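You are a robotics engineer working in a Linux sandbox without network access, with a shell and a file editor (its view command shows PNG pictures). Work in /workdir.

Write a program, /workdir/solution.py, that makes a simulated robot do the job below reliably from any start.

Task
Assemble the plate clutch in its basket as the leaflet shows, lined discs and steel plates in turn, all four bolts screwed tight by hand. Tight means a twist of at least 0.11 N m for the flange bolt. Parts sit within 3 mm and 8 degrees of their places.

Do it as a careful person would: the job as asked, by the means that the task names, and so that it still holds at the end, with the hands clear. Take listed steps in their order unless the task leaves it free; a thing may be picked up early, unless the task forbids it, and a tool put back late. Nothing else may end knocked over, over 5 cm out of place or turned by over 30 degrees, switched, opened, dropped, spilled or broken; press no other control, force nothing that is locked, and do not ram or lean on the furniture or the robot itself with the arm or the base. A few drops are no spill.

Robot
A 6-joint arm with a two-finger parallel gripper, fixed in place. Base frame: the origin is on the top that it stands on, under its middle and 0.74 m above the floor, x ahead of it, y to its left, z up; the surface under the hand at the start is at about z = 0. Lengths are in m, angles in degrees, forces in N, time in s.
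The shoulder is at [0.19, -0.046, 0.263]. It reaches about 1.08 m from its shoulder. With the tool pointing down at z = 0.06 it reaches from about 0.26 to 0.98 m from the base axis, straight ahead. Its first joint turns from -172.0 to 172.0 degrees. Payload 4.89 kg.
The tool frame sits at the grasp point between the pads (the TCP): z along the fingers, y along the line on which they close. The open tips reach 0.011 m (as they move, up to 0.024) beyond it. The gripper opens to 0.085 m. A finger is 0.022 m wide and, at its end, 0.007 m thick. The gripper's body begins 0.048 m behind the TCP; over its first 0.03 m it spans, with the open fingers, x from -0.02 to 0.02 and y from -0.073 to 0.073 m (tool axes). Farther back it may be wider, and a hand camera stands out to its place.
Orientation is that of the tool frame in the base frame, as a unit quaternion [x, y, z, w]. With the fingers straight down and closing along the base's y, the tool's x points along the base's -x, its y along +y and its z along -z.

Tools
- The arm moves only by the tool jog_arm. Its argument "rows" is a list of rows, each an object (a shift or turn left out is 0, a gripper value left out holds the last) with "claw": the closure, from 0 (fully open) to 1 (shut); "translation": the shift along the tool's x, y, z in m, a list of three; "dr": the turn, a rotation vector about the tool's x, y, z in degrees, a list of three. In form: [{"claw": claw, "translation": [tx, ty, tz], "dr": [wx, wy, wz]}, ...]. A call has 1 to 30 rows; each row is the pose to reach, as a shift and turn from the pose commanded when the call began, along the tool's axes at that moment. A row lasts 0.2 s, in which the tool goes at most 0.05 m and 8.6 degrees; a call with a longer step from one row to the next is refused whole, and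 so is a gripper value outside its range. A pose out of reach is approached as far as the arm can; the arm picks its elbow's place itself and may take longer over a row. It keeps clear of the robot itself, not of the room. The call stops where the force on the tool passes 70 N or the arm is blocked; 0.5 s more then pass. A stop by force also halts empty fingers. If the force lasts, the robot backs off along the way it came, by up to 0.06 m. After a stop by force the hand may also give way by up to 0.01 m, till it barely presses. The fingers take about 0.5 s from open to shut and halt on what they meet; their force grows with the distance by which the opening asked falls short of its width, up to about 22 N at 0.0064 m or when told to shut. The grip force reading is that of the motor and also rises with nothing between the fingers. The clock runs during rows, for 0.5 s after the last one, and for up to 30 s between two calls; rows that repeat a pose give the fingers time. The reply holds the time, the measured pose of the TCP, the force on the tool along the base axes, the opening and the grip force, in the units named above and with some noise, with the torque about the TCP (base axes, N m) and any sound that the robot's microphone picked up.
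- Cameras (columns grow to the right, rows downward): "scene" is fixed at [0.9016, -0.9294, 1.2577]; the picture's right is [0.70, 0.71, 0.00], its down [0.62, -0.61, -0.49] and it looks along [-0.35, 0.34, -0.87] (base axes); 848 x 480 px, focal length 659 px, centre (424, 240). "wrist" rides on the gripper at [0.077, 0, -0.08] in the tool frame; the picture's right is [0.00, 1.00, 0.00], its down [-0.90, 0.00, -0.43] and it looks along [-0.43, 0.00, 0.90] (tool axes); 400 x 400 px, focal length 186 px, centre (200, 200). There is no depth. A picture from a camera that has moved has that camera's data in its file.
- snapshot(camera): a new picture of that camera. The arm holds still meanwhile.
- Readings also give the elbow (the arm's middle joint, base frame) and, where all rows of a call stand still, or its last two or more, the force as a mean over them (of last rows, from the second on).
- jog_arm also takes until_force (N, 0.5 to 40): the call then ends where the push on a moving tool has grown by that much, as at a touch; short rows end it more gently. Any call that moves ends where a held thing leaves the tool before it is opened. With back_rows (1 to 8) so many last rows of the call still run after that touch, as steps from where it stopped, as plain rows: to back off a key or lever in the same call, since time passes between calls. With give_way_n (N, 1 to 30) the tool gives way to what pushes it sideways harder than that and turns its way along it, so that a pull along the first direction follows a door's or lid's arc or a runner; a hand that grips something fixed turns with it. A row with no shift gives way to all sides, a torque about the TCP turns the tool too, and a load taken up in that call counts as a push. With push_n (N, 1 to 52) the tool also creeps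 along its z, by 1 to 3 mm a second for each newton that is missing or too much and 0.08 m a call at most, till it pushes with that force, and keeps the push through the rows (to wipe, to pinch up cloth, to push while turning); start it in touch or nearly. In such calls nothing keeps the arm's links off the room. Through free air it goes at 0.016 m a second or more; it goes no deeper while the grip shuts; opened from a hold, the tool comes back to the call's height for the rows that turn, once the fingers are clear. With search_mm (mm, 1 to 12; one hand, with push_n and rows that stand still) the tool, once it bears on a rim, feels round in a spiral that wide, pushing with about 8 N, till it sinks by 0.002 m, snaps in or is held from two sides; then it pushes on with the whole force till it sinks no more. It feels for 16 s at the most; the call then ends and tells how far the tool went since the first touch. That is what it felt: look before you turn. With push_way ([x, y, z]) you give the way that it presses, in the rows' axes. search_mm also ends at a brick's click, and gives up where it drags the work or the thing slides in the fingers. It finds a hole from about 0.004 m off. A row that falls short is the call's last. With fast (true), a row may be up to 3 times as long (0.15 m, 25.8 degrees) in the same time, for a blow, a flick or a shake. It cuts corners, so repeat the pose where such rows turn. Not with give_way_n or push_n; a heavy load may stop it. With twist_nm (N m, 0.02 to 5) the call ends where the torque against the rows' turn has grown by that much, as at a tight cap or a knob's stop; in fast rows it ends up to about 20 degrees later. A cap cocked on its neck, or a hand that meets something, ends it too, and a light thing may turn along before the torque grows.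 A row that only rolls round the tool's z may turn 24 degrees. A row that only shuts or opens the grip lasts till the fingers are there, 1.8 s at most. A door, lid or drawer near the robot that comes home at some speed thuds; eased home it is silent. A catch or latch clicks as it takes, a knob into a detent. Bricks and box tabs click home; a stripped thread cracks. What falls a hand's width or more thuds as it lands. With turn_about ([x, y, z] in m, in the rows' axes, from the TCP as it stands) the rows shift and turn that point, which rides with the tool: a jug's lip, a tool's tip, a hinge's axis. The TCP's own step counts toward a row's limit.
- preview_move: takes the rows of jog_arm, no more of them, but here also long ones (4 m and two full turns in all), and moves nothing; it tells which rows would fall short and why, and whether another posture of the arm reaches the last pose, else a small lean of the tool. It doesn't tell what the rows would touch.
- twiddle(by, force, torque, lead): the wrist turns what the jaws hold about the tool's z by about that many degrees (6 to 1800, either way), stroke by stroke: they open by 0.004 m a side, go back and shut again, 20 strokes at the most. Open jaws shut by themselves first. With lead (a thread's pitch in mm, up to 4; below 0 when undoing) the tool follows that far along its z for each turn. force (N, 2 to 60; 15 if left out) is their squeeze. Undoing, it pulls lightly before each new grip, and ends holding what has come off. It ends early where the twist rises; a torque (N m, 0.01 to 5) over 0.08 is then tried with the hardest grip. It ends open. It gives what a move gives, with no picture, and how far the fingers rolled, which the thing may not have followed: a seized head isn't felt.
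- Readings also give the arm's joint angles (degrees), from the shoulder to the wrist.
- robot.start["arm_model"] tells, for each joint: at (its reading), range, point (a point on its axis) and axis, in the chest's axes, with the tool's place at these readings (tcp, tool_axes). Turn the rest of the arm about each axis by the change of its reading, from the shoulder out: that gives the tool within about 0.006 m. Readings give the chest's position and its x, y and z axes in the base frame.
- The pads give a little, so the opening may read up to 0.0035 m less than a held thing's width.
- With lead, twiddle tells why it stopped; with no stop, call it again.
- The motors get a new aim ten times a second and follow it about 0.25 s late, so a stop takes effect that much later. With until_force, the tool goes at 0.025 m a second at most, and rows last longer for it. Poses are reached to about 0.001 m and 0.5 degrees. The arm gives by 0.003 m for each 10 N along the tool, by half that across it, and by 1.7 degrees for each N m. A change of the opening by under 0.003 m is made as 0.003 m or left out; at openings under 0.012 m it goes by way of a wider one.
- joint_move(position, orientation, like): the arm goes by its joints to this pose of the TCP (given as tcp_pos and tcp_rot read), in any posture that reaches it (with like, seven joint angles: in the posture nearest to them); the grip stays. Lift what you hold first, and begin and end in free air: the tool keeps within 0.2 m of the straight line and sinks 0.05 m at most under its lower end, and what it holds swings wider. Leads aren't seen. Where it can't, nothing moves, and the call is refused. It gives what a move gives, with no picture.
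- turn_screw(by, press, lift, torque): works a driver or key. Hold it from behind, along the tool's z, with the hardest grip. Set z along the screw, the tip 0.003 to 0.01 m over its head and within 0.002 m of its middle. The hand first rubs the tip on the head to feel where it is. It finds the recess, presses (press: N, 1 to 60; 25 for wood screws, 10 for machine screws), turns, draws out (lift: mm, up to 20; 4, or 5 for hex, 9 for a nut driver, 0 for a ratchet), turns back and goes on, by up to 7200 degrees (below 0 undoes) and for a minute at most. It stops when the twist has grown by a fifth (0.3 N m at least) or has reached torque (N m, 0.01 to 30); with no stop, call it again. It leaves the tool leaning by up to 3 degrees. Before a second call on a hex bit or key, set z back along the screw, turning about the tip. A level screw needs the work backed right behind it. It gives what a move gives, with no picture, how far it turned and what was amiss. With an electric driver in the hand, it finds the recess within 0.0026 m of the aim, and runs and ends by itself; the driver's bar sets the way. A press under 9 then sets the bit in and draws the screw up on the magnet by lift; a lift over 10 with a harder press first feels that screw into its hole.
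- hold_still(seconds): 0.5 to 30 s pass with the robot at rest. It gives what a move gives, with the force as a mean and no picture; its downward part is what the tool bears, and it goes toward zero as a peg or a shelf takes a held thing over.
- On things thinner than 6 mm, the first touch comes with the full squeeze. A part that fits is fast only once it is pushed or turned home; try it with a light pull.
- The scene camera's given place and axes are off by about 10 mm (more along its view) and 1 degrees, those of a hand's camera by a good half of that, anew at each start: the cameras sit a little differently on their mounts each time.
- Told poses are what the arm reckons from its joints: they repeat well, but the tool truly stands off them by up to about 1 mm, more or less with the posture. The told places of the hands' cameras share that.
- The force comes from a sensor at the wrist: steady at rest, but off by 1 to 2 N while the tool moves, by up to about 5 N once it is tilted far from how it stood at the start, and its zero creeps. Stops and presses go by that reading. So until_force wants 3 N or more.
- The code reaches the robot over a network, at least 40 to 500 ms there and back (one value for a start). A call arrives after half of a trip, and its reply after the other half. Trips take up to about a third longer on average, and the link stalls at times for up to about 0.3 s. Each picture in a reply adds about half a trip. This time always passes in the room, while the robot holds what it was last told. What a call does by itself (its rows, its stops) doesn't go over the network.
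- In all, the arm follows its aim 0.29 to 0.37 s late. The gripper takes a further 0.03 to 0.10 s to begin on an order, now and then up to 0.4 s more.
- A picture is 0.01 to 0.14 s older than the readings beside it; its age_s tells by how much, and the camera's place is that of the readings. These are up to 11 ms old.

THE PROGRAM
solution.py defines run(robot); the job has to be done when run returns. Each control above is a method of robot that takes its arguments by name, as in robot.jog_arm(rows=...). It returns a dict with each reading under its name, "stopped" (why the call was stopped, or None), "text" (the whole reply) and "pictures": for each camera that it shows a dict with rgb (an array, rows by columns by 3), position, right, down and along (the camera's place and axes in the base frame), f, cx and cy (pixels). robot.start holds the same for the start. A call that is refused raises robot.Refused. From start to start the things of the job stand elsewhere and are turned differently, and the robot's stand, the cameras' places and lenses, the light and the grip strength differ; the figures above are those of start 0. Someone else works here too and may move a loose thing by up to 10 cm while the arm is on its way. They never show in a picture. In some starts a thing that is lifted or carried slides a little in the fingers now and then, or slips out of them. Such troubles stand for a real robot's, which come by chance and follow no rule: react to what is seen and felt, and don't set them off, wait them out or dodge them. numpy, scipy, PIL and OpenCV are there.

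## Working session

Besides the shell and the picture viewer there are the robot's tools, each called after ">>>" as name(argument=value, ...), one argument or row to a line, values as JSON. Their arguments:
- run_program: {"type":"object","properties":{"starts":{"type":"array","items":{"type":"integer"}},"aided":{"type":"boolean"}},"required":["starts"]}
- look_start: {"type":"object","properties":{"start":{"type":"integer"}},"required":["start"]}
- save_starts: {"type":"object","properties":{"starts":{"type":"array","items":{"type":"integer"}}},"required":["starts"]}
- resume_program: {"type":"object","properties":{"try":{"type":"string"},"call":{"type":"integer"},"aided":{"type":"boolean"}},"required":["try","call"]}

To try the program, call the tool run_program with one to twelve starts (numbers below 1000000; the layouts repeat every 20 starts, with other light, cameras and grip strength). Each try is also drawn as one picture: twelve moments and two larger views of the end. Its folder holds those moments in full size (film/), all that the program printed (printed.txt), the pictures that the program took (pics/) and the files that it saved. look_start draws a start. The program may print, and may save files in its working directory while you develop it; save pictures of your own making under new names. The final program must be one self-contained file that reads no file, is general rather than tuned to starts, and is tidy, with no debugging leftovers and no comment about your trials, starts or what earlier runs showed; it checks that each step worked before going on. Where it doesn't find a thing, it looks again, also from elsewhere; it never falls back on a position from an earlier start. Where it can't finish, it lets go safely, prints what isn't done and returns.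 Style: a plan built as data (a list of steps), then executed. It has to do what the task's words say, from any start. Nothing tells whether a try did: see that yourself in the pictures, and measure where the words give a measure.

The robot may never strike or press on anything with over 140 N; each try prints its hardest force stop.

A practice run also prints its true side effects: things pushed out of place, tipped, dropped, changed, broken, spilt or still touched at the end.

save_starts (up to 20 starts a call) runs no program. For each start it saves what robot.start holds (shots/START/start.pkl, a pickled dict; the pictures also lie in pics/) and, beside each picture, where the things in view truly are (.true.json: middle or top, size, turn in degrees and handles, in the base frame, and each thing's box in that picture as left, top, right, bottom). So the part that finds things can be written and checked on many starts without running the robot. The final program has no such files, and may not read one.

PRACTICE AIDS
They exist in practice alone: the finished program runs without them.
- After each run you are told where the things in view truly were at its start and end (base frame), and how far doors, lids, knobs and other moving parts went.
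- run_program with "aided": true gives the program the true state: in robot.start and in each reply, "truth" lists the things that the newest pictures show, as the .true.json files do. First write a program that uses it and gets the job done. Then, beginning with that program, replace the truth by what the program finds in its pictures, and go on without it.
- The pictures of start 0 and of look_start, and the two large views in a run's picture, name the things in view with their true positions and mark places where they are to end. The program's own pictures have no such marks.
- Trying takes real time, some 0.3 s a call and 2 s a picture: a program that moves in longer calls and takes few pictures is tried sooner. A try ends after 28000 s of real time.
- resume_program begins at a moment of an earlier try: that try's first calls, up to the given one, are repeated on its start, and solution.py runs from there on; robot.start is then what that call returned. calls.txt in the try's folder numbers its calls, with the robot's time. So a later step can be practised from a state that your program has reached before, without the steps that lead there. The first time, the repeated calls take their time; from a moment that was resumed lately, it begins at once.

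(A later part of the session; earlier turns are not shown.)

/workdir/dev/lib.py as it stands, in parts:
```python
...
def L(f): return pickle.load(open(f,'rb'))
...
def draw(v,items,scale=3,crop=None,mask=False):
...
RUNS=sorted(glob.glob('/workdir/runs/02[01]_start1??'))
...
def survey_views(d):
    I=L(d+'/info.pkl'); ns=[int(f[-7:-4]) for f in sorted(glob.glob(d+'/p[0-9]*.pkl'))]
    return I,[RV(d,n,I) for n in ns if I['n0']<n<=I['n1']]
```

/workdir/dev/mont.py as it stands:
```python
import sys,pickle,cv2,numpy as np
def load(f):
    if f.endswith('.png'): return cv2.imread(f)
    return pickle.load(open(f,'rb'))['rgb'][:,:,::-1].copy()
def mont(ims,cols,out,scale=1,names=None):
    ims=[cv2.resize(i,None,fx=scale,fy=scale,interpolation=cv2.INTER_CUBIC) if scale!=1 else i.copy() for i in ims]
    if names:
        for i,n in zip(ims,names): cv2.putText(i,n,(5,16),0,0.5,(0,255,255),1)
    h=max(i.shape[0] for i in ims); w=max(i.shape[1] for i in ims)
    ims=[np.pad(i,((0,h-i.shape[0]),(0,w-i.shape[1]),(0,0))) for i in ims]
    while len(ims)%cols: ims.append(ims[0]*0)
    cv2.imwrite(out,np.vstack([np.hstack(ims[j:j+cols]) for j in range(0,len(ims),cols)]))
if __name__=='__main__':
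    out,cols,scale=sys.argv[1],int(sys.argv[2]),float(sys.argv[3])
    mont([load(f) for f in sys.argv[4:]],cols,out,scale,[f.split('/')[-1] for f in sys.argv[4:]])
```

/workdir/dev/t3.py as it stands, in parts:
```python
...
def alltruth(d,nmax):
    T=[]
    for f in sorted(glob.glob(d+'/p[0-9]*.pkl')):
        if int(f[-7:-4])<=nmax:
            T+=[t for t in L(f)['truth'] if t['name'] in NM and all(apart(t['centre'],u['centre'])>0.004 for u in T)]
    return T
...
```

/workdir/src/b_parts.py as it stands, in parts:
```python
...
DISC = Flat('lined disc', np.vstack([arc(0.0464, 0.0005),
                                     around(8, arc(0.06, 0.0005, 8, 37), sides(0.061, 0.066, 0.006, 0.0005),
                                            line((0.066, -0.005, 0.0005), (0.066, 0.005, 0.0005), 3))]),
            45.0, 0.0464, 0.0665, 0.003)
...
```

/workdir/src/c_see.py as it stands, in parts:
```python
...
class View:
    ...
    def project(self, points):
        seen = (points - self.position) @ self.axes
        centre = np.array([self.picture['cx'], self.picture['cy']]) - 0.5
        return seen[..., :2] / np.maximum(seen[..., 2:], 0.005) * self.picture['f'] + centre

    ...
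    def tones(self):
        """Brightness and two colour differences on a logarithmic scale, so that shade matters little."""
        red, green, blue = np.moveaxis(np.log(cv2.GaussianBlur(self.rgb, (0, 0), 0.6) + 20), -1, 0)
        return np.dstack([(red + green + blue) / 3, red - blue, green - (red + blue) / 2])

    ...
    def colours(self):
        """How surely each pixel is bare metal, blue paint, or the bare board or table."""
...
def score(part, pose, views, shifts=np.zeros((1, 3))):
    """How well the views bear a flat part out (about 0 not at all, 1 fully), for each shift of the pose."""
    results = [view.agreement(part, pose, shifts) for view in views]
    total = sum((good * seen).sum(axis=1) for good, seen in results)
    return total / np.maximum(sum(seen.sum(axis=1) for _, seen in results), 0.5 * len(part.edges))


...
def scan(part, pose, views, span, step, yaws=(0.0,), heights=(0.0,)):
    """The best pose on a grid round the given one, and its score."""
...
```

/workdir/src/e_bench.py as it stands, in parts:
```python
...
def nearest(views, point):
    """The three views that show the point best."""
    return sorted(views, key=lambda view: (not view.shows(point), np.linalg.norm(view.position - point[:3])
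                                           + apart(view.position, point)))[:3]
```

```bash
cd /workdir && cat src/d_arm.py src/e_bench.py
```

```text
# ---------------------------------------------------------------- the arm

OPEN = 0.085
CRUISE = 0.165              # the TCP's height for crossing the bench
CAMERA_OFFSET = 0.077
ROW_SHIFT, ROW_TURN, ROW_ROLL = 0.045, 8.2, 23.9
WRIST_LIMIT = 165.0
COLUMN = np.array([0.06, 0.0, 0.0])     # on the axis of the first joint


class Trouble(Exception):
    """Something did not go as planned; the step may be tried again."""


def claw(width):
    return float(np.clip(1 - width / OPEN, 0, 1))


class Arm:
    """Moves the tool through frames given in the base frame, and keeps the latest reading."""

    def __init__(self, robot):
        self.robot, self.reading = robot, robot.start
        self.aim = self.tool

    @property
    def tool(self):
        return Frame(np.array(self.reading['tcp_pos'], float), Rot.from_quat(self.reading['tcp_rot']))

    @property
    def width(self):
        return float(self.reading['width'])

    @property
    def wrist(self):
        return float(self.reading['joint angles'][-1])

    def row(self, frame, width=None):
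        change = self.aim.inv() * frame
        row = dict(translation=change.place.tolist(), dr=change.axes.as_rotvec(degrees=True).tolist())
        return row if width is None else dict(row, claw=claw(width))

    def jog(self, rows, **options):
        """Runs the rows and keeps track of the commanded pose. Returns why they were stopped, if they were."""
        start = self.aim
        end = start * Frame(np.array(rows[-1].get('translation', [0.0] * 3)),
                            Rot.from_rotvec(rows[-1].get('dr', [0.0] * 3), degrees=True))
        self.reading = self.robot.jog_arm(rows=rows, **options)
        stopped, way = self.reading['stopped'], end.place - start.place
        if stopped and "row's line" in self.reading['text']:
            self.aim = start.toward(end, (self.tool.place - start.place) @ way / max(way @ way, 1e-12))
        elif stopped or 'push_n' in options:
            self.aim = self.tool
        elif 'out of reach' in self.reading['text']:
            self.aim = self.tool
            raise Trouble('the arm fell short of a pose')
        else:
            self.aim = end.toward(self.tool, 0.1)
        if stopped and 'left the tool' in stopped:
            raise Trouble('the part slipped out of the fingers')
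        return stopped

    def move(self, *stops, width=None, step=ROW_SHIFT, settle=0):
        """Goes through free air by these frames, resting for a row at each corner."""
        path = [self.aim]
        for stop in stops:
            last = path[-1]
            count = int(np.ceil(max(np.linalg.norm(stop.place - last.place) / step, last.angle_to(stop) / ROW_TURN) - 0.02))
            if count and len(path) > 1 and unit(last.place - path[-2].place) @ unit(stop.place - last.place) < 0.7:
                path.append(last)
            path += [last.toward(stop, (k + 1) / count) for k in range(count)]
        path = (path[1:] or [stops[-1]]) + [stops[-1]] * settle
        while path:
            count = next((k for k, frame in enumerate(path) if k == 30 or self.aim.angle_to(frame) > 170), len(path))
            stopped = self.jog([self.row(frame, width) for frame in path[:count]])
            if stopped:
                raise Trouble(f'the arm was stopped ({stopped})')
            path = path[count:]

    def way_round(self, target):
        """The turn about the vertical that leads to the target within the wrist's range, or None."""
        def shoulder(place):
            arm = place - COLUMN
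            return bearing(arm) - np.degrees(np.arcsin(min(1.0, 0.133 / np.hypot(*arm[:2]))))

        def wrist_place(frame):
            return frame.apply([0, 0, -0.24])

        wrist = self.wrist + wrap(shoulder(wrist_place(target)) - shoulder(wrist_place(self.aim)))
        end = wrap(wrist - (target.side - self.aim.side))
        return wrist - end if abs(end) <= WRIST_LIMIT + 5 else None

    def route(self, target, height=CRUISE):
        """The stops on the way to the target: up, across and down again."""
        turn = self.way_round(target)
        if turn is None:
            raise Trouble('the wrist cannot turn that far')
        start, end = (frame.at_height(max(frame.place[Z], height)) for frame in (self.aim, target))
        shares = np.linspace(0, 1, 2 + int(abs(turn) / 60))
        return [start.toward(end.turned(-turn), share).turned(share * turn) for share in shares] + [target]

    def travel(self, target, width=None, height=CRUISE):
        """Crosses the bench to the target, changing the opening only once it is up."""
        first, *rest = self.route(target, height)
        if width is not None and self.aim.place[Z] < height - 0.03:
            self.move(first)
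        self.move(first, *rest, width=width, settle=1)

    def reaches(self, *frames):
        """Whether the arm can go to the first frame and straight on through the others."""
        if self.way_round(frames[0]) is None:
            return False
        rows = [self.row(frame) for frame in self.route(frames[0]) + list(frames[1:])]
        return 'fall short' not in self.robot.preview_move(rows=rows)['text']

    def touch(self, target, step, force=3.0):
        """Goes gently toward the target. Returns whether something was met on the way."""
        while True:
            start = self.aim
            count = max(1, int(np.ceil(np.linalg.norm(target.place - start.place) / step)))
            rows = [self.row(start.toward(target, (k + 1) / count)) for k in range(min(count, 30))]
            if self.jog(rows, until_force=force):
                return True
            if count <= 30:
                return False

    def grip(self, *widths):
        for width in widths:
            self.jog([dict(claw=claw(width))] * 2)

    def press(self, force, **options):
        """Presses straight down with this force."""
        self.jog([dict(translation=[0, 0, 0])] * 5, push_n=force, push_way=self.aim.axes.inv().apply(-UP).tolist(),
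                 **options)


class Eyes:
    """The hand camera."""

    def __init__(self, arm):
        self.arm, self.mount, self.white = arm, np.zeros(6), np.ones(3)

    def snap(self):
        picture = self.arm.robot.snapshot(camera='wrist')['pictures']['wrist']
        return View(picture, (self.arm.tool, self.arm.width), self.mount, self.white)

    def look(self, frame, width=None):
        """A picture from this frame of the tool, which has to be clear of everything on the bench."""
        self.arm.travel(frame, width, min(CRUISE, max(frame.place[Z], 0.14)))
        return self.snap()

    def look_down(self, point, height, side=0.0, width=None):
        """A picture with the camera as nearly over the point as the arm can get, and the TCP at this height."""
        out = (point[:3] - CAMERA_OFFSET * heading(side) - COLUMN) * [1, 1, 0]
        place = COLUMN + unit(out) * max(np.linalg.norm(out), 0.265) + height * UP
        return self.look(Frame.tool(place, side), width)

    def find_basket(self):
        """Finds the board from afar, then calibrates the camera's mount and colours on the empty basket."""
        arm = self.arm
        arm.move(arm.aim.at_height(max(arm.aim.place[Z], 0.36)), width=OPEN)
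        basket, sureness = find_board(View(arm.robot.start['pictures']['scene']))
        for angle in (0, -45, 45, -90, 90):
            if sureness > 0.25:
                break
            wrist = self.look(Frame.tool(0.45 * heading(angle) + 0.42 * UP, angle + 90.0))
            scene = View(arm.robot.snapshot(camera='scene')['pictures']['scene'])
            basket, sureness = max(find_board(wrist), find_board(scene), key=lambda found: found[1])
        else:
            raise Trouble('the board with the basket is not to be seen')
        ahead = basket[YAW]
        arm.move(*arm.route(Frame.tool(placed([0.03, 0, 0.33], basket), ahead + 180.0), 0.33))
        views = [self.look(Frame.tool(placed([0.03, 0, 0.21], basket), ahead + 180.0))]
        basket = scan(BASKET, basket, views, 0.06, 0.002, heights=np.arange(-0.012, 0.013, 0.006))[0] * [1, 1, 0, 1, 1, 1]
        for side, back, height in ((180, 0.0, 0.115), (90, 0.0, 0.115), (0, 0.0, 0.115), (0, 0.04, 0.14)):
            frame = Frame.tool(basket[:3] - back * heading(ahead + side) + height * UP, ahead + side)
            arm.move(*arm.route(frame, 0.115), settle=1)
            views.append(self.snap())
        self.mount, basket = calibrate(views, basket)
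        if score(BASKET, basket, views)[0] < 0.5:
            raise Trouble('the basket does not look as it should')
        floor = placed(np.vstack([arc(radius, 0.045)[:, :3] for radius in (0.022, 0.028, 0.033)]), basket)
        grey = np.median(np.vstack([sample(view.rgb, view.project(floor)) for view in views[1:]]), axis=0)
        self.white = grey / grey.mean()
        return basket


# ---------------------------------------------------------------- what lies where

@dataclass(eq=False)
class Thing:
    """A loose part and where it was last seen."""
    part: object
    pose: np.ndarray

    @property
    def axis(self):
        return axes_of(self.pose).apply(UP)

    @property
    def upright(self):
        return self.axis[Z] > 0.9

    def solids(self):
        part, (x, y, z) = self.part, self.pose[:3]
        if isinstance(part, Turned):
            return [solid(*placed([0, 0, along], self.pose)[:2], 0, 0, z + along * self.axis[Z]
                          + radius * np.hypot(*self.axis[:2]), rounding=radius * (1 if self.upright else 0.9))
                    for *ends, radius in part.steps for along in np.linspace(*ends, 3)]
        if part.bore < 0.02:
            return [solid(x, y, 0, 0, z + part.height / 2, rounding=part.radius)]
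        middle, half = (part.radius + part.bore) / 2, (part.radius - part.bore) / 2
        return [solid(*placed(middle * heading(angle) + part.height / 2 * UP, self.pose)[:2], half, 0.012,
                      placed(middle * heading(angle), self.pose)[Z] + part.height / 2, self.pose[YAW] + angle)
                for angle in range(0, 360, 20)]

    def paint(self, mask, view):
        """Fills the pixels that it covers in this view."""
        def fill(image, points, value):
            corners = np.rint(view.project(placed(points, self.pose))).clip(-3000, 3000).astype(np.int32)
            cv2.fillConvexPoly(image, cv2.convexHull(corners), value)

        own = np.zeros_like(mask)
        if isinstance(self.part, Turned):
            for rims in self.part.rims:
                fill(own, rims, 1)
        else:
            low = -self.part.height / 2
            fill(own, np.vstack([self.part.edges, arc(self.part.radius, low)])[:, :3], 1)
            if self.part.bore:
                fill(own, arc(self.part.bore - 0.001, 0.0)[:, :3], 0)
        mask |= cv2.dilate(own, disc(2))


class Bench:
    """The board with its fittings, the loose parts on and round it, and whatever stands behind it."""

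    def __init__(self, basket):
        self.basket, self.things, self.walls = basket, [], []
        self.ledges, self.fittings = self.on_board(LEDGES), self.on_board(FITTINGS)
        self.assembled = 0.0        # the top of what stands in the basket

    def on_board(self, solids):
        solids = np.array(solids)
        solids[:, :3] = placed(solids[:, :3], self.basket)
        solids[:, YAW] += self.basket[YAW]
        return solids

    def floor(self, point):
        """The height of the surface that a thing at this point rests on."""
        return float(np.max(self.ledges[:, Z] * (beside(point[:3], self.ledges) < 0)))

    def solids(self, near, without=None):
        """Everything within a hand's reach of the point that the gripper has to keep clear of."""
        solids = np.vstack([self.fittings, solid(*self.basket[:2], 0, 0, self.assembled, rounding=0.036), *self.walls]
                           + [thing.solids() for thing in self.things if thing is not without])
        return solids[beside(near[:3], solids) < 0.2]

    def find_walls(self, views):
        """Notes what stands behind the board, as steps that rise backward from where the bare table ends."""
        xs = np.arange(BOARD[X] - BOARD[4] - 0.012, -0.22, -0.003)
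        self.walls = []
        for y in np.arange(-0.44, 0.47, 0.02):
            points = placed(box(xs, (y,), (0.0,)), self.basket)
            bare = np.max([sample(view.colours['bare'] * view.clear, view.project(points)) for view in views], axis=0)
            seen = np.max([sample(view.clear, view.project(points)) for view in views], axis=0) > 0.99
            taken = np.convolve((bare < 0.5) & seen, np.ones(10), 'valid') == 10
            if taken.any():
                self.walls += list(self.on_board([solid(xs[taken.argmax()] - 0.012 * k - 0.05, y, 0.05, 0.01,
                                                        0.008 + 0.02 * k) for k in range(8)]))

    def refresh(self, views, middle=None, radius=np.inf):
        """Replaces what is known within the radius of the middle by what these views show there."""
        middle = placed(BOARD[:3], self.basket) if middle is None else middle

        def within(points):
            return ((np.linalg.norm(points[..., :2] - middle[:2], axis=-1) < radius)
                    & (beside(points[..., :3], self.ledges[:1])[..., 0] < 0.12))

        self.things = [thing for thing in self.things if not within(thing.pose)]
        self.find_flat(views, within)
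        self.find_small(views, within)

    def find_flat(self, views, within):
        """Looks for circles, then tries each flat part on them."""
        ticks = np.arange(-0.6, 0.6, 0.003)
        grid = placed(BOARD[:3] * [1, 1, 0] + box(ticks, ticks, (0.0,)), self.basket)
        grid = grid[within(grid) & (np.linalg.norm(grid[:, :2] - self.basket[:2], axis=1) > 0.05)]
        for radius, parts in ((0.06, (DISC, PLATE, COVER, CENTRE)), (0.019, (WASHER,))):
            circle = Flat('circle', arc(radius, 0.0)[::2], 360.0, 0.0, radius, 0.0)
            for z in (0.0235, 0.015):
                total, count = np.zeros(len(grid)), np.zeros(len(grid))
                for view in views:
                    near = np.flatnonzero(np.linalg.norm(grid[:, :2] - view.position[:2], axis=1) < 0.8 * view.position[Z])
                    under = np.array([*view.position[:2], 0, 0, 0, 0])
                    good, seen = view.agreement(circle, under, grid[near] - under[:3] + z * UP)
                    total[near] += (good * seen).sum(axis=1)
                    count[near] += seen.sum(axis=1)
                peaks = total / np.maximum(count, 0.8 * len(circle.edges))
                for thing in self.things:
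                    if isinstance(thing.part, Flat):
                        peaks[np.linalg.norm(grid[:, :2] - thing.pose[:2], axis=1) < max(thing.part.radius, 0.03)] = 0
                for _ in range(14):
                    if len(peaks) == 0 or peaks.max() < 0.3:
                        break
                    point = grid[peaks.argmax()] + z * UP
                    sureness, part, pose = max(((*self.try_flat(part, point, views), ) for part in parts),
                                               key=lambda found: found[0])
                    if sureness > 0.55:
                        self.things.append(Thing(part, pose))
                    peaks[np.linalg.norm(grid[:, :2] - point[:2], axis=1) < (radius + 0.01 if sureness > 0.55 else 0.012)] = 0

    @staticmethod
    def try_flat(part, point, views):
        """The best fit of a flat part whose outer edge is centred near this point."""
        views = nearest(views, point)
        pose = np.array([*point[:2], point[Z] - (CENTRE.edges[0, Z] if part is CENTRE else 0.0), 0, 0, 0])
        pose = scan(part, pose, views, 0.004, 0.002, np.arange(0, part.period, 3.0 if part is PLATE else 5.0)
                    if part is not WASHER else (0.0,), (-0.003, 0.0, 0.003))[0]
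        pose = fit(part, pose, views, (X, Y, Z, YAW), (3.0, 1.5))
        return float(score(part, pose, views)[0]), part, pose

    def hidden(self, view, colour, without=None):
        """1 where the view cannot tell whether a small part of this colour is there."""
        mask = view.bulk.copy()
        for thing in self.things:
            if isinstance(thing.part, Flat):
                thing.paint(mask, view)
        if colour == 'blue':
            mask[cv2.dilate(view.colours['blue'], disc(1)) > 0.3] = 0
        for thing in self.things:
            if isinstance(thing.part, Turned) and thing is not without:
                thing.paint(mask, view)
        return mask

    def patches(self, views, point, colour, without=None):
        return [Patch(view, point, colour, self.hidden(view, colour, without)) for view in views]

    def find_small(self, views, within):
        """Explains the grey and blue blobs one by one, those seen from straight above first."""
        tried = []
        for colour, parts in (('blue', (SPRING,)), ('grey', (BOLT, PUSH_PIECE))):
            while True:
                blobs = [(view, pixel, view.ground(pixel, 0.022)) for view in views for pixel in self.blobs(view, colour)]
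                blobs = [(view, pixel, point) for view, pixel, point in blobs
                         if within(point) and all(apart(point, other) > 0.012 for other in tried)]
                if not blobs:
                    break
                view, pixel, point = min(blobs, key=lambda blob: apart(blob[2], blob[0].position) / blob[0].position[Z])
                tried.append(point)
                sureness, thing = self.try_small(parts, view, pixel, self.patches(nearest(views, point), point, colour))
                if sureness > 0.5:
                    self.things.append(thing)

    def blobs(self, view, colour):
        mask = ((view.colours[colour] * view.clear > 0.6) & (self.hidden(view, colour) == 0)).astype(np.uint8)
        _, _, boxes, middles = cv2.connectedComponentsWithStats(cv2.morphologyEx(mask, cv2.MORPH_OPEN, disc(1)))
        depths = (view.ground(middles, 0.022) - view.position) @ view.axes[:, 2]
        areas = boxes[:, cv2.CC_STAT_AREA] * (depths / view.picture['f']) ** 2
        return middles[(areas > 7e-5) & (areas < 1.5e-3) & (depths > 0)]

    def try_small(self, parts, view, pixel, patches):
        """The small part and pose that explain the blob at this pixel best, and how well."""
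        guesses = []
        for part in parts:
            for pitch in part.pitches:
                floor = self.floor(view.ground(pixel, 0.022))
                for floor in {floor, min(floor, BOARD_TOP), self.floor(view.ground(pixel, 0.008))}:
                    guesses.append((part, floor, [np.array([0, 0, floor + part.drop(pitch), yaw, pitch, 0]) for yaw
                                                  in (range(0, 360, 20) if 0 < pitch < 180 else (0,))]))
            for socket in placed(np.reshape(SOCKETS.get(part, []), (-1, 3)), self.basket):
                if apart(socket, view.ground(pixel, socket[Z] + 0.008)) < 0.008:
                    guesses.append((part, self.floor(socket), [np.array([0, 0, socket[Z], 0, 0, 0])]))
        results = []
        for part, floor, poses in guesses:
            for pose in poses:
                centroid = placed([0, 0, part.centroid], pose)
                pose[:2] = (view.ground(pixel, centroid[Z]) - centroid)[:2]
            costs = [sum((patch.misfit(part, pose, floor) ** 2).sum() for patch in patches) for pose in poses]
            results.append((min(costs), part, floor, poses[np.argmin(costs)]))
        results = [(*fit_silhouette(part, pose, patches, floor, freedoms(pose)), part, floor)
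                   for _, part, floor, pose in sorted(results, key=lambda result: result[0])[:5]]
        pose, _, part, floor = min(results, key=lambda result: result[1])
        return likeness(part, pose, patches, floor), Thing(part, pose)


def freedoms(pose):
    """What is left open about a small part's pose: one that stands has only its place."""
    return (X, Y, Z, YAW, PITCH) if 20 < pose[PITCH] < 160 else (X, Y)


def nearest(views, point):
    """The three views that show the point best."""
    return sorted(views, key=lambda view: (not view.shows(point), np.linalg.norm(view.position - point[:3])
                                           + apart(view.position, point)))[:3]
```

```bash
cd /workdir && cat dev/lib.py dev/wrap.py dev/exp_data.py dev/t3.py
```

```text
import sys,glob,pickle,json,os
sys.path.insert(0,'/workdir/dev')
from mont import mont
for _f in sorted(glob.glob('/workdir/src/[a-y]_*.py')): exec(compile(open(_f).read(),_f,'exec'))
def L(f): return pickle.load(open(f,'rb'))
def V(f,mount=(0,)*6,white=(1,1,1)):
    c=L(f) if isinstance(f,str) else f
    hand=(Frame(np.array(c['tcp_pos']),Rot.from_quat(c['tcp_rot'])),c['width']) if c.get('tcp_pos') is not None and c['rgb'].shape[1]==400 else None
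    return View(c,hand,mount,white)
def draw(v,items,scale=3,crop=None,mask=False):
    im=cv2.resize(np.asarray(v.picture['rgb'])[:,:,::-1].copy(),None,fx=scale,fy=scale,interpolation=cv2.INTER_CUBIC)
    if mask:
        m=cv2.resize(v.clear,None,fx=scale,fy=scale); cs,_=cv2.findContours((m>0.5).astype(np.uint8),cv2.RETR_LIST,1); cv2.drawContours(im,cs,-1,(0,255,255),1)
    allp=[]
    for part,pose in items:
        px=v.project(placed(part.edges[:,:3] if isinstance(part,Flat) else part.rims.reshape(-1,3),np.array(pose,float))); allp.append(px)
        for p in px:
            if abs(p).max()<2000: cv2.circle(im,tuple(np.rint(((p+0.5)*scale-0.5)*16).astype(int)),14,(0,0,255),-1,cv2.LINE_AA,4)
    if crop:
        c=(np.vstack(allp).min(0)+np.vstack(allp).max(0))/2*scale; im=cv2.getRectSubPix(im,(crop,crop),(float(round(c[0]))-.5,float(round(c[1]))-.5))
    return im
def truth(s): return json.load(open(f'/workdir/shots/{s%20}/pics/000_scene.true.json'))['things']
np.set_printoptions(suppress=True,linewidth=200,precision=4)
RUNS=sorted(glob.glob('/workdir/runs/02[01]_start1??'))
def RV(d,n,I=None):
    I=I or L(d+'/info.pkl'); return V(d+f'/p{n:03d}.pkl',I['mount'],I['white'])
def survey_views(d):
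    I=L(d+'/info.pkl'); ns=[int(f[-7:-4]) for f in sorted(glob.glob(d+'/p[0-9]*.pkl'))]
    return I,[RV(d,n,I) for n in ns if I['n0']<n<=I['n1']]


import pickle as _pk, time as _tm
_LOG = open('log.txt', 'w', buffering=1)
_print = print
def log(*a): _print(*a, file=_LOG)
np.set_printoptions(suppress=True, linewidth=200, precision=4)
class Spy:
    def __init__(s, robot):
        s.robot = robot; s.start = robot.start; s.Refused = robot.Refused; s.n = 0; s.last = robot.start
    def __getattr__(s, name):
        def call(**kw):
            s.n += 1
            r = getattr(s.robot, name)(**kw)
            if name == 'snapshot':
                pic = dict(r['pictures'][kw['camera']])
                pic.update({k: s.last[k] for k in ('tcp_pos', 'tcp_rot', 'width')}, truth=r.get('truth'))
                _pk.dump(pic, open(f'p{s.n:03d}.pkl', 'wb')); log(s.n, 'SNAP')
            elif name == 'preview_move': log(s.n, 'preview', r['text'][:150])
            else:
                s.last = r
                std = ('time','tcp_pos','tcp_rot','ft_force','wrist_torque','width','grasp_force','joint angles','elbow','joints allow','chest')
                extra = [l[:70] for l in r['text'].split('\n') if not l.startswith(std)]
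                f = Frame(np.array(r['tcp_pos']), Rot.from_quat(r['tcp_rot']))
                log(s.n, 't%.0f' % r['time'], len(kw.get('rows', [])), *[f'{k}={v}' for k, v in kw.items() if k not in ('rows', 'push_way')], (f.place * 1000).round(1), 's%.0f' % f.side, 'j%.0f' % r['joint angles'][-1], 'F', r['ft_force'], 'Tz', r['wrist_torque'][2], 'w%.1f' % (r['width'] * 1000), 'g', r['grasp_force'], *extra)
            return r
        return call
def run(robot):
    robot = Spy(robot); arm = Arm(robot); eyes = Eyes(arm)
    basket = eyes.find_basket(); log('CAL', eyes.mount, eyes.white, basket)
    n0 = robot.n; views = []
    for x, ys in ((0.03, (-0.3, -0.1, 0.1, 0.3)), (0.2, (0.3, 0.1, -0.1, -0.3))):
        for y in ys: views.append(eyes.look_down(placed([x, y, 0], basket), 0.19, basket[YAW]))
    n1 = robot.n; things = []
    for y in (0.1, -0.1):
        eyes.look_down(placed([0.1, y, 0], basket), 0.14, basket[YAW]); T = robot.robot.snapshot(camera='wrist').get('truth'); robot.n += 1
        for t in T:
            if t['name'] in ('flange bolt', 'push piece', 'blue spring') and all(apart(t['centre'], u['centre']) > 0.005 for u in things): things.append(t)
    pairs = []; seen = set()
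    for t in things:
        key = (t['name'], t['tilt'] > 20)
        if key in seen and not key[1]: continue
        seen.add(key); c = np.array(t['centre']); side = basket[YAW] + (0 if c[1] > basket[1] else 270)
        eyes.look_down(c, 0.14, side, 0.028); a = robot.n
        eyes.look(Frame.tool([*c[:2], 0.085 if apart(c, basket) > 0.1 else 0.11], side)); pairs.append((t, a, robot.n))
    _pk.dump(dict(mount=eyes.mount, white=eyes.white, basket=basket, n0=n0, n1=n1, things=things, pairs=pairs), open('info.pkl', 'wb'))
    arm.move(arm.aim.at_height(0.2))
from lib import *
import time
NM={'centre washer':WASHER,'splined centre':CENTRE,'lined disc':DISC,'toothed steel plate':PLATE,'spring cover':COVER,'push piece':PUSH_PIECE,'blue spring':SPRING,'flange bolt':BOLT}
def alltruth(d,nmax):
    T=[]
    for f in sorted(glob.glob(d+'/p[0-9]*.pkl')):
        if int(f[-7:-4])<=nmax:
            T+=[t for t in L(f)['truth'] if t['name'] in NM and all(apart(t['centre'],u['centre'])>0.004 for u in T)]
    return T
if __name__=='__main__':
  for d in [RUNS[int(a)] for a in sys.argv[1:]] or RUNS:
    I,vs=survey_views(d); b=Bench(I['basket']); t=time.time()
    o=b.find_small; b.find_small=lambda *a:None; b.refresh(vs); t1=time.time()-t; b.find_flat=lambda *a:None; fl=b.things; b.find_flat=lambda *a:b.things.extend(fl); b.find_small=o; b.refresh(vs); t2=time.time()-t-t1
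    T=alltruth(d,I['n1']); out=[]; err=[]
    for th in b.things:
        u=min(T,key=lambda u:apart(u['centre'],th.pose)); e=(th.pose[:3]-u['centre'])*1000
        if np.linalg.norm(e)>10: out.append(f'EXTRA {th.part.name} {(Frame.of(b.basket).inv().apply(th.pose[:3])*1000).round()} {th.pose[3:5].round()}')
        elif NM[u['name']] is not th.part or abs(th.pose[PITCH]-u['tilt'])>10 or abs(e).max()>2: out.append(f'BAD {u["name"]} t{u["tilt"]} as {th.part.name} {e.round(1)} {th.pose[3:5].round()}')
        else: err.append(e)
    out+=[f'MISS {u["name"]} {u["centre"]}' for u in T if all(apart(u['centre'],th.pose)>0.01 for th in b.things)]
    print(d[-3:],len(b.things),'t %.1f %.1f'%(t1,t2),np.mean(err,0).round(1),np.std(err,0).round(1),*out,sep=' | ')
```

```bash
cd /workdir && cat dev/mont.py && python3 - <<'E'
import sys; sys.path.insert(0,'dev')
from lib import *
I,vs=survey_views(RUNS[1])
ims=[np.asarray(v.picture['rgb'])[:,:,::-1] for v in vs]
cv2.imwrite('v/a.png',np.vstack([np.hstack(ims[:4][::-1]),np.hstack(ims[4:])]))
print(RUNS[1],I['basket'],I['white'])
print(L(RUNS[1]+'/p%03d.pkl'%I['n1'])['truth'][0])
E
```

```text
import sys,pickle,cv2,numpy as np
def load(f):
    if f.endswith('.png'): return cv2.imread(f)
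    return pickle.load(open(f,'rb'))['rgb'][:,:,::-1].copy()
def mont(ims,cols,out,scale=1,names=None):
    ims=[cv2.resize(i,None,fx=scale,fy=scale,interpolation=cv2.INTER_CUBIC) if scale!=1 else i.copy() for i in ims]
    if names:
        for i,n in zip(ims,names): cv2.putText(i,n,(5,16),0,0.5,(0,255,255),1)
    h=max(i.shape[0] for i in ims); w=max(i.shape[1] for i in ims)
    ims=[np.pad(i,((0,h-i.shape[0]),(0,w-i.shape[1]),(0,0))) for i in ims]
    while len(ims)%cols: ims.append(ims[0]*0)
    cv2.imwrite(out,np.vstack([np.hstack(ims[j:j+cols]) for j in range(0,len(ims),cols)]))
if __name__=='__main__':
    out,cols,scale=sys.argv[1],int(sys.argv[2]),float(sys.argv[3])
    mont([load(f) for f in sys.argv[4:]],cols,out,scale,[f.split('/')[-1] for f in sys.argv[4:]])
/workdir/runs/021_start100 [ 0.3475 -0.3655  0.     -0.1558  0.      0.    ] [0.9942 0.9862 1.0197]
{'name': 'centre washer', 'centre': [0.547, -0.33, 0.021], 'size': [0.038, 0.038, 0.002], 'yaw': 90.0, 'tilt': 0, 'foot_top_z': [0.02, 0.022]}
```

View /workdir/v/a.png

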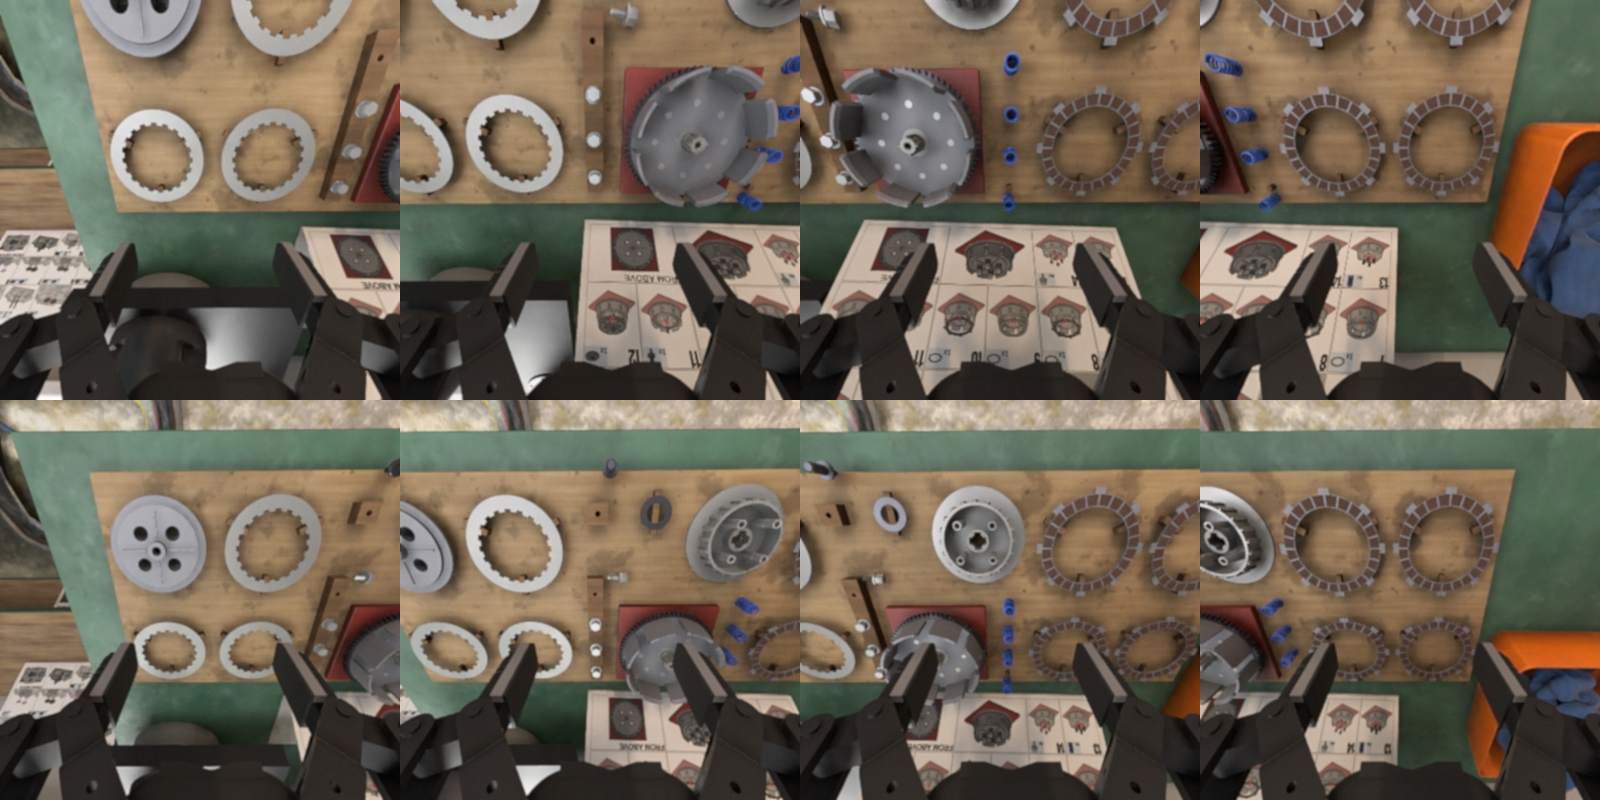

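```bash
cd /workdir && python3 - <<'E'
import sys; sys.path.insert(0,'dev')
from lib import *
from t3 import alltruth
ims=[]
for k in (1,2,4,6):
    d=RUNS[k]; I,vs=survey_views(d); T=[t for t in alltruth(d,I['n1']) if t['name']=='lined disc']
    for t in T[:2]:
        p=np.array([*t['centre'],t['yaw'],0,0]); v=nearest(vs,p)
        p2,s=scan(DISC,p,v,0.001,0.001,np.arange(0,45,1.5))
        print(d[-3:],t['centre'],t['yaw'],p2[3],round(s,2),[round(float(score(DISC,p2,[u])[0]),2) for u in v])
        ims.append(draw(v[0],[(DISC,p2)],3,400))
mont(ims,4,'v/a.png')
E
```

```text
100 [0.337, -0.576, 0.026] 90.0 90.0 0.65 [0.75, 0.71, 0.41]
100 [0.337, -0.72, 0.026] 90.0 90.0 0.54 [0.69, 0.44, 0.45]
101 [0.287, -0.626, 0.026] 90.0 90.0 0.66 [0.8, 0.68, 0.45]
101 [0.287, -0.77, 0.026] 90.0 90.0 0.65 [0.78, 0.45, 0.71]
103 [0.287, -0.626, 0.026] 90.0 90.0 0.64 [0.72, 0.72, 0.43]
103 [0.287, -0.77, 0.026] 90.0 90.0 0.55 [0.62, 0.56, 0.45]
110 [0.287, -0.626, 0.026] 90.0 90.0 0.65 [0.73, 0.73, 0.44]
110 [0.287, -0.77, 0.026] 90.0 90.0 0.61 [0.72, 0.56, 0.53]
```

View /workdir/v/a.png

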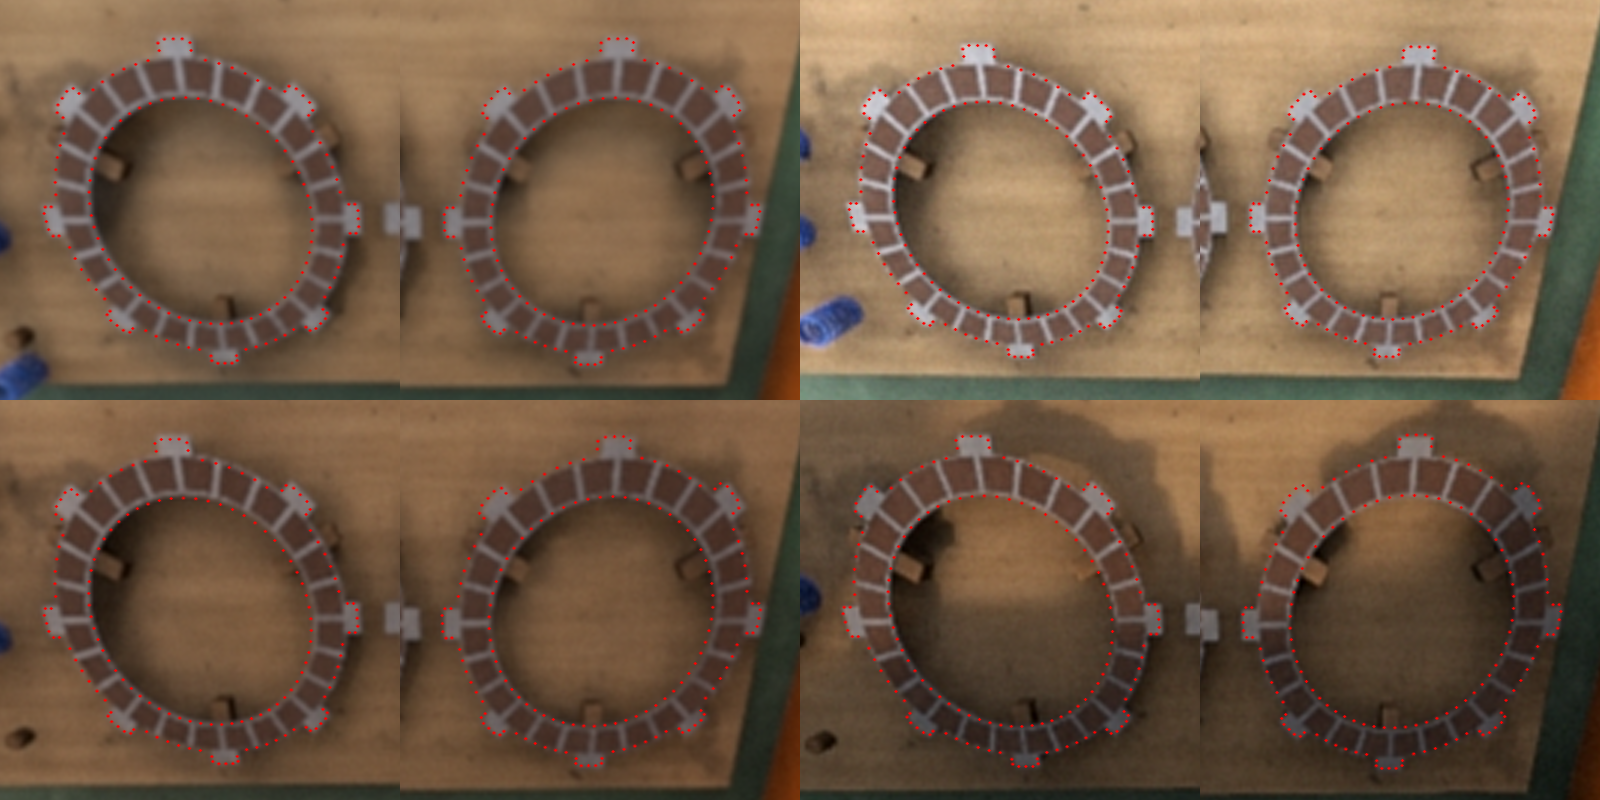

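```bash
cd /workdir && python3 - <<'E'
import sys; sys.path.insert(0,'dev')
from lib import *
from t3 import alltruth
ims=[]
for d in RUNS:
    I,vs=survey_views(d); T=[t for t in alltruth(d,I['n1']) if t['name'] in('push piece','flange bolt')]
    out=[]
    for t in T:
        c=np.array(t['centre']); r=[]
        for v in nearest(vs,c):
            px=v.project(c[None])[0]; P=lambda im:cv2.getRectSubPix(np.ascontiguousarray(im),(31,31),tuple(map(float,px)))
            g=P(v.colours['grey'])>0.7; b=P(v.colours['bare'])>0.7; L_=P(v.tones[...,0])
            yy,xx=np.mgrid[-15:16,-15:16]; g&=np.hypot(xx,yy)<9
            r.append(round(float(np.median(L_[g])-np.median(L_[b])),2) if g.sum()>5 else None)
            ims.append(cv2.getRectSubPix(np.asarray(v.picture['rgb'])[:,:,::-1].copy(),(40,40),tuple(map(float,px))))
        out.append(f"{t['name'][:4]} t{t['tilt']} {r}")
    print(d[-3:],*out,sep=' | ')
mont(ims,12,'v/a.png',3)
E
```

```text
117 | push t0 [-0.48, -0.17, -0.61] | flan t0 [0.82, 0.46, 0.44]
100 | push t0 [-0.18, -0.3, None] | flan t100 [0.26, 0.25, 0.4]
101 | push t0 [-0.41, -0.15, -0.64] | flan t106 [0.14, 0.29, 0.25]
102 | push t0 [-0.46, -0.07, None] | flan t100 [0.28, 0.29, 0.25]
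103 | push t0 [-0.36, -0.22, -0.54] | flan t100 [0.22, 0.32, 0.04]
108 | push t0 [-0.15, -0.23, -0.47] | flan t100 [0.13, 0.34, -0.08]
110 | push t0 [-0.31, -0.1, -0.56] | flan t0 [0.83, 0.44, 0.47] | flan t0 [0.67, 0.41, 0.3]
112 | push t0 [-0.23, 0.03, -0.52] | flan t100 [0.21, 0.37, 0.21]
116 | push t0 [-0.29, -0.13, -0.48] | flan t106 [0.31, 0.2, 0.31]
119 | push t0 [-0.39, -0.44, -0.49] | flan t100 [0.27, 0.05, 0.1]
```

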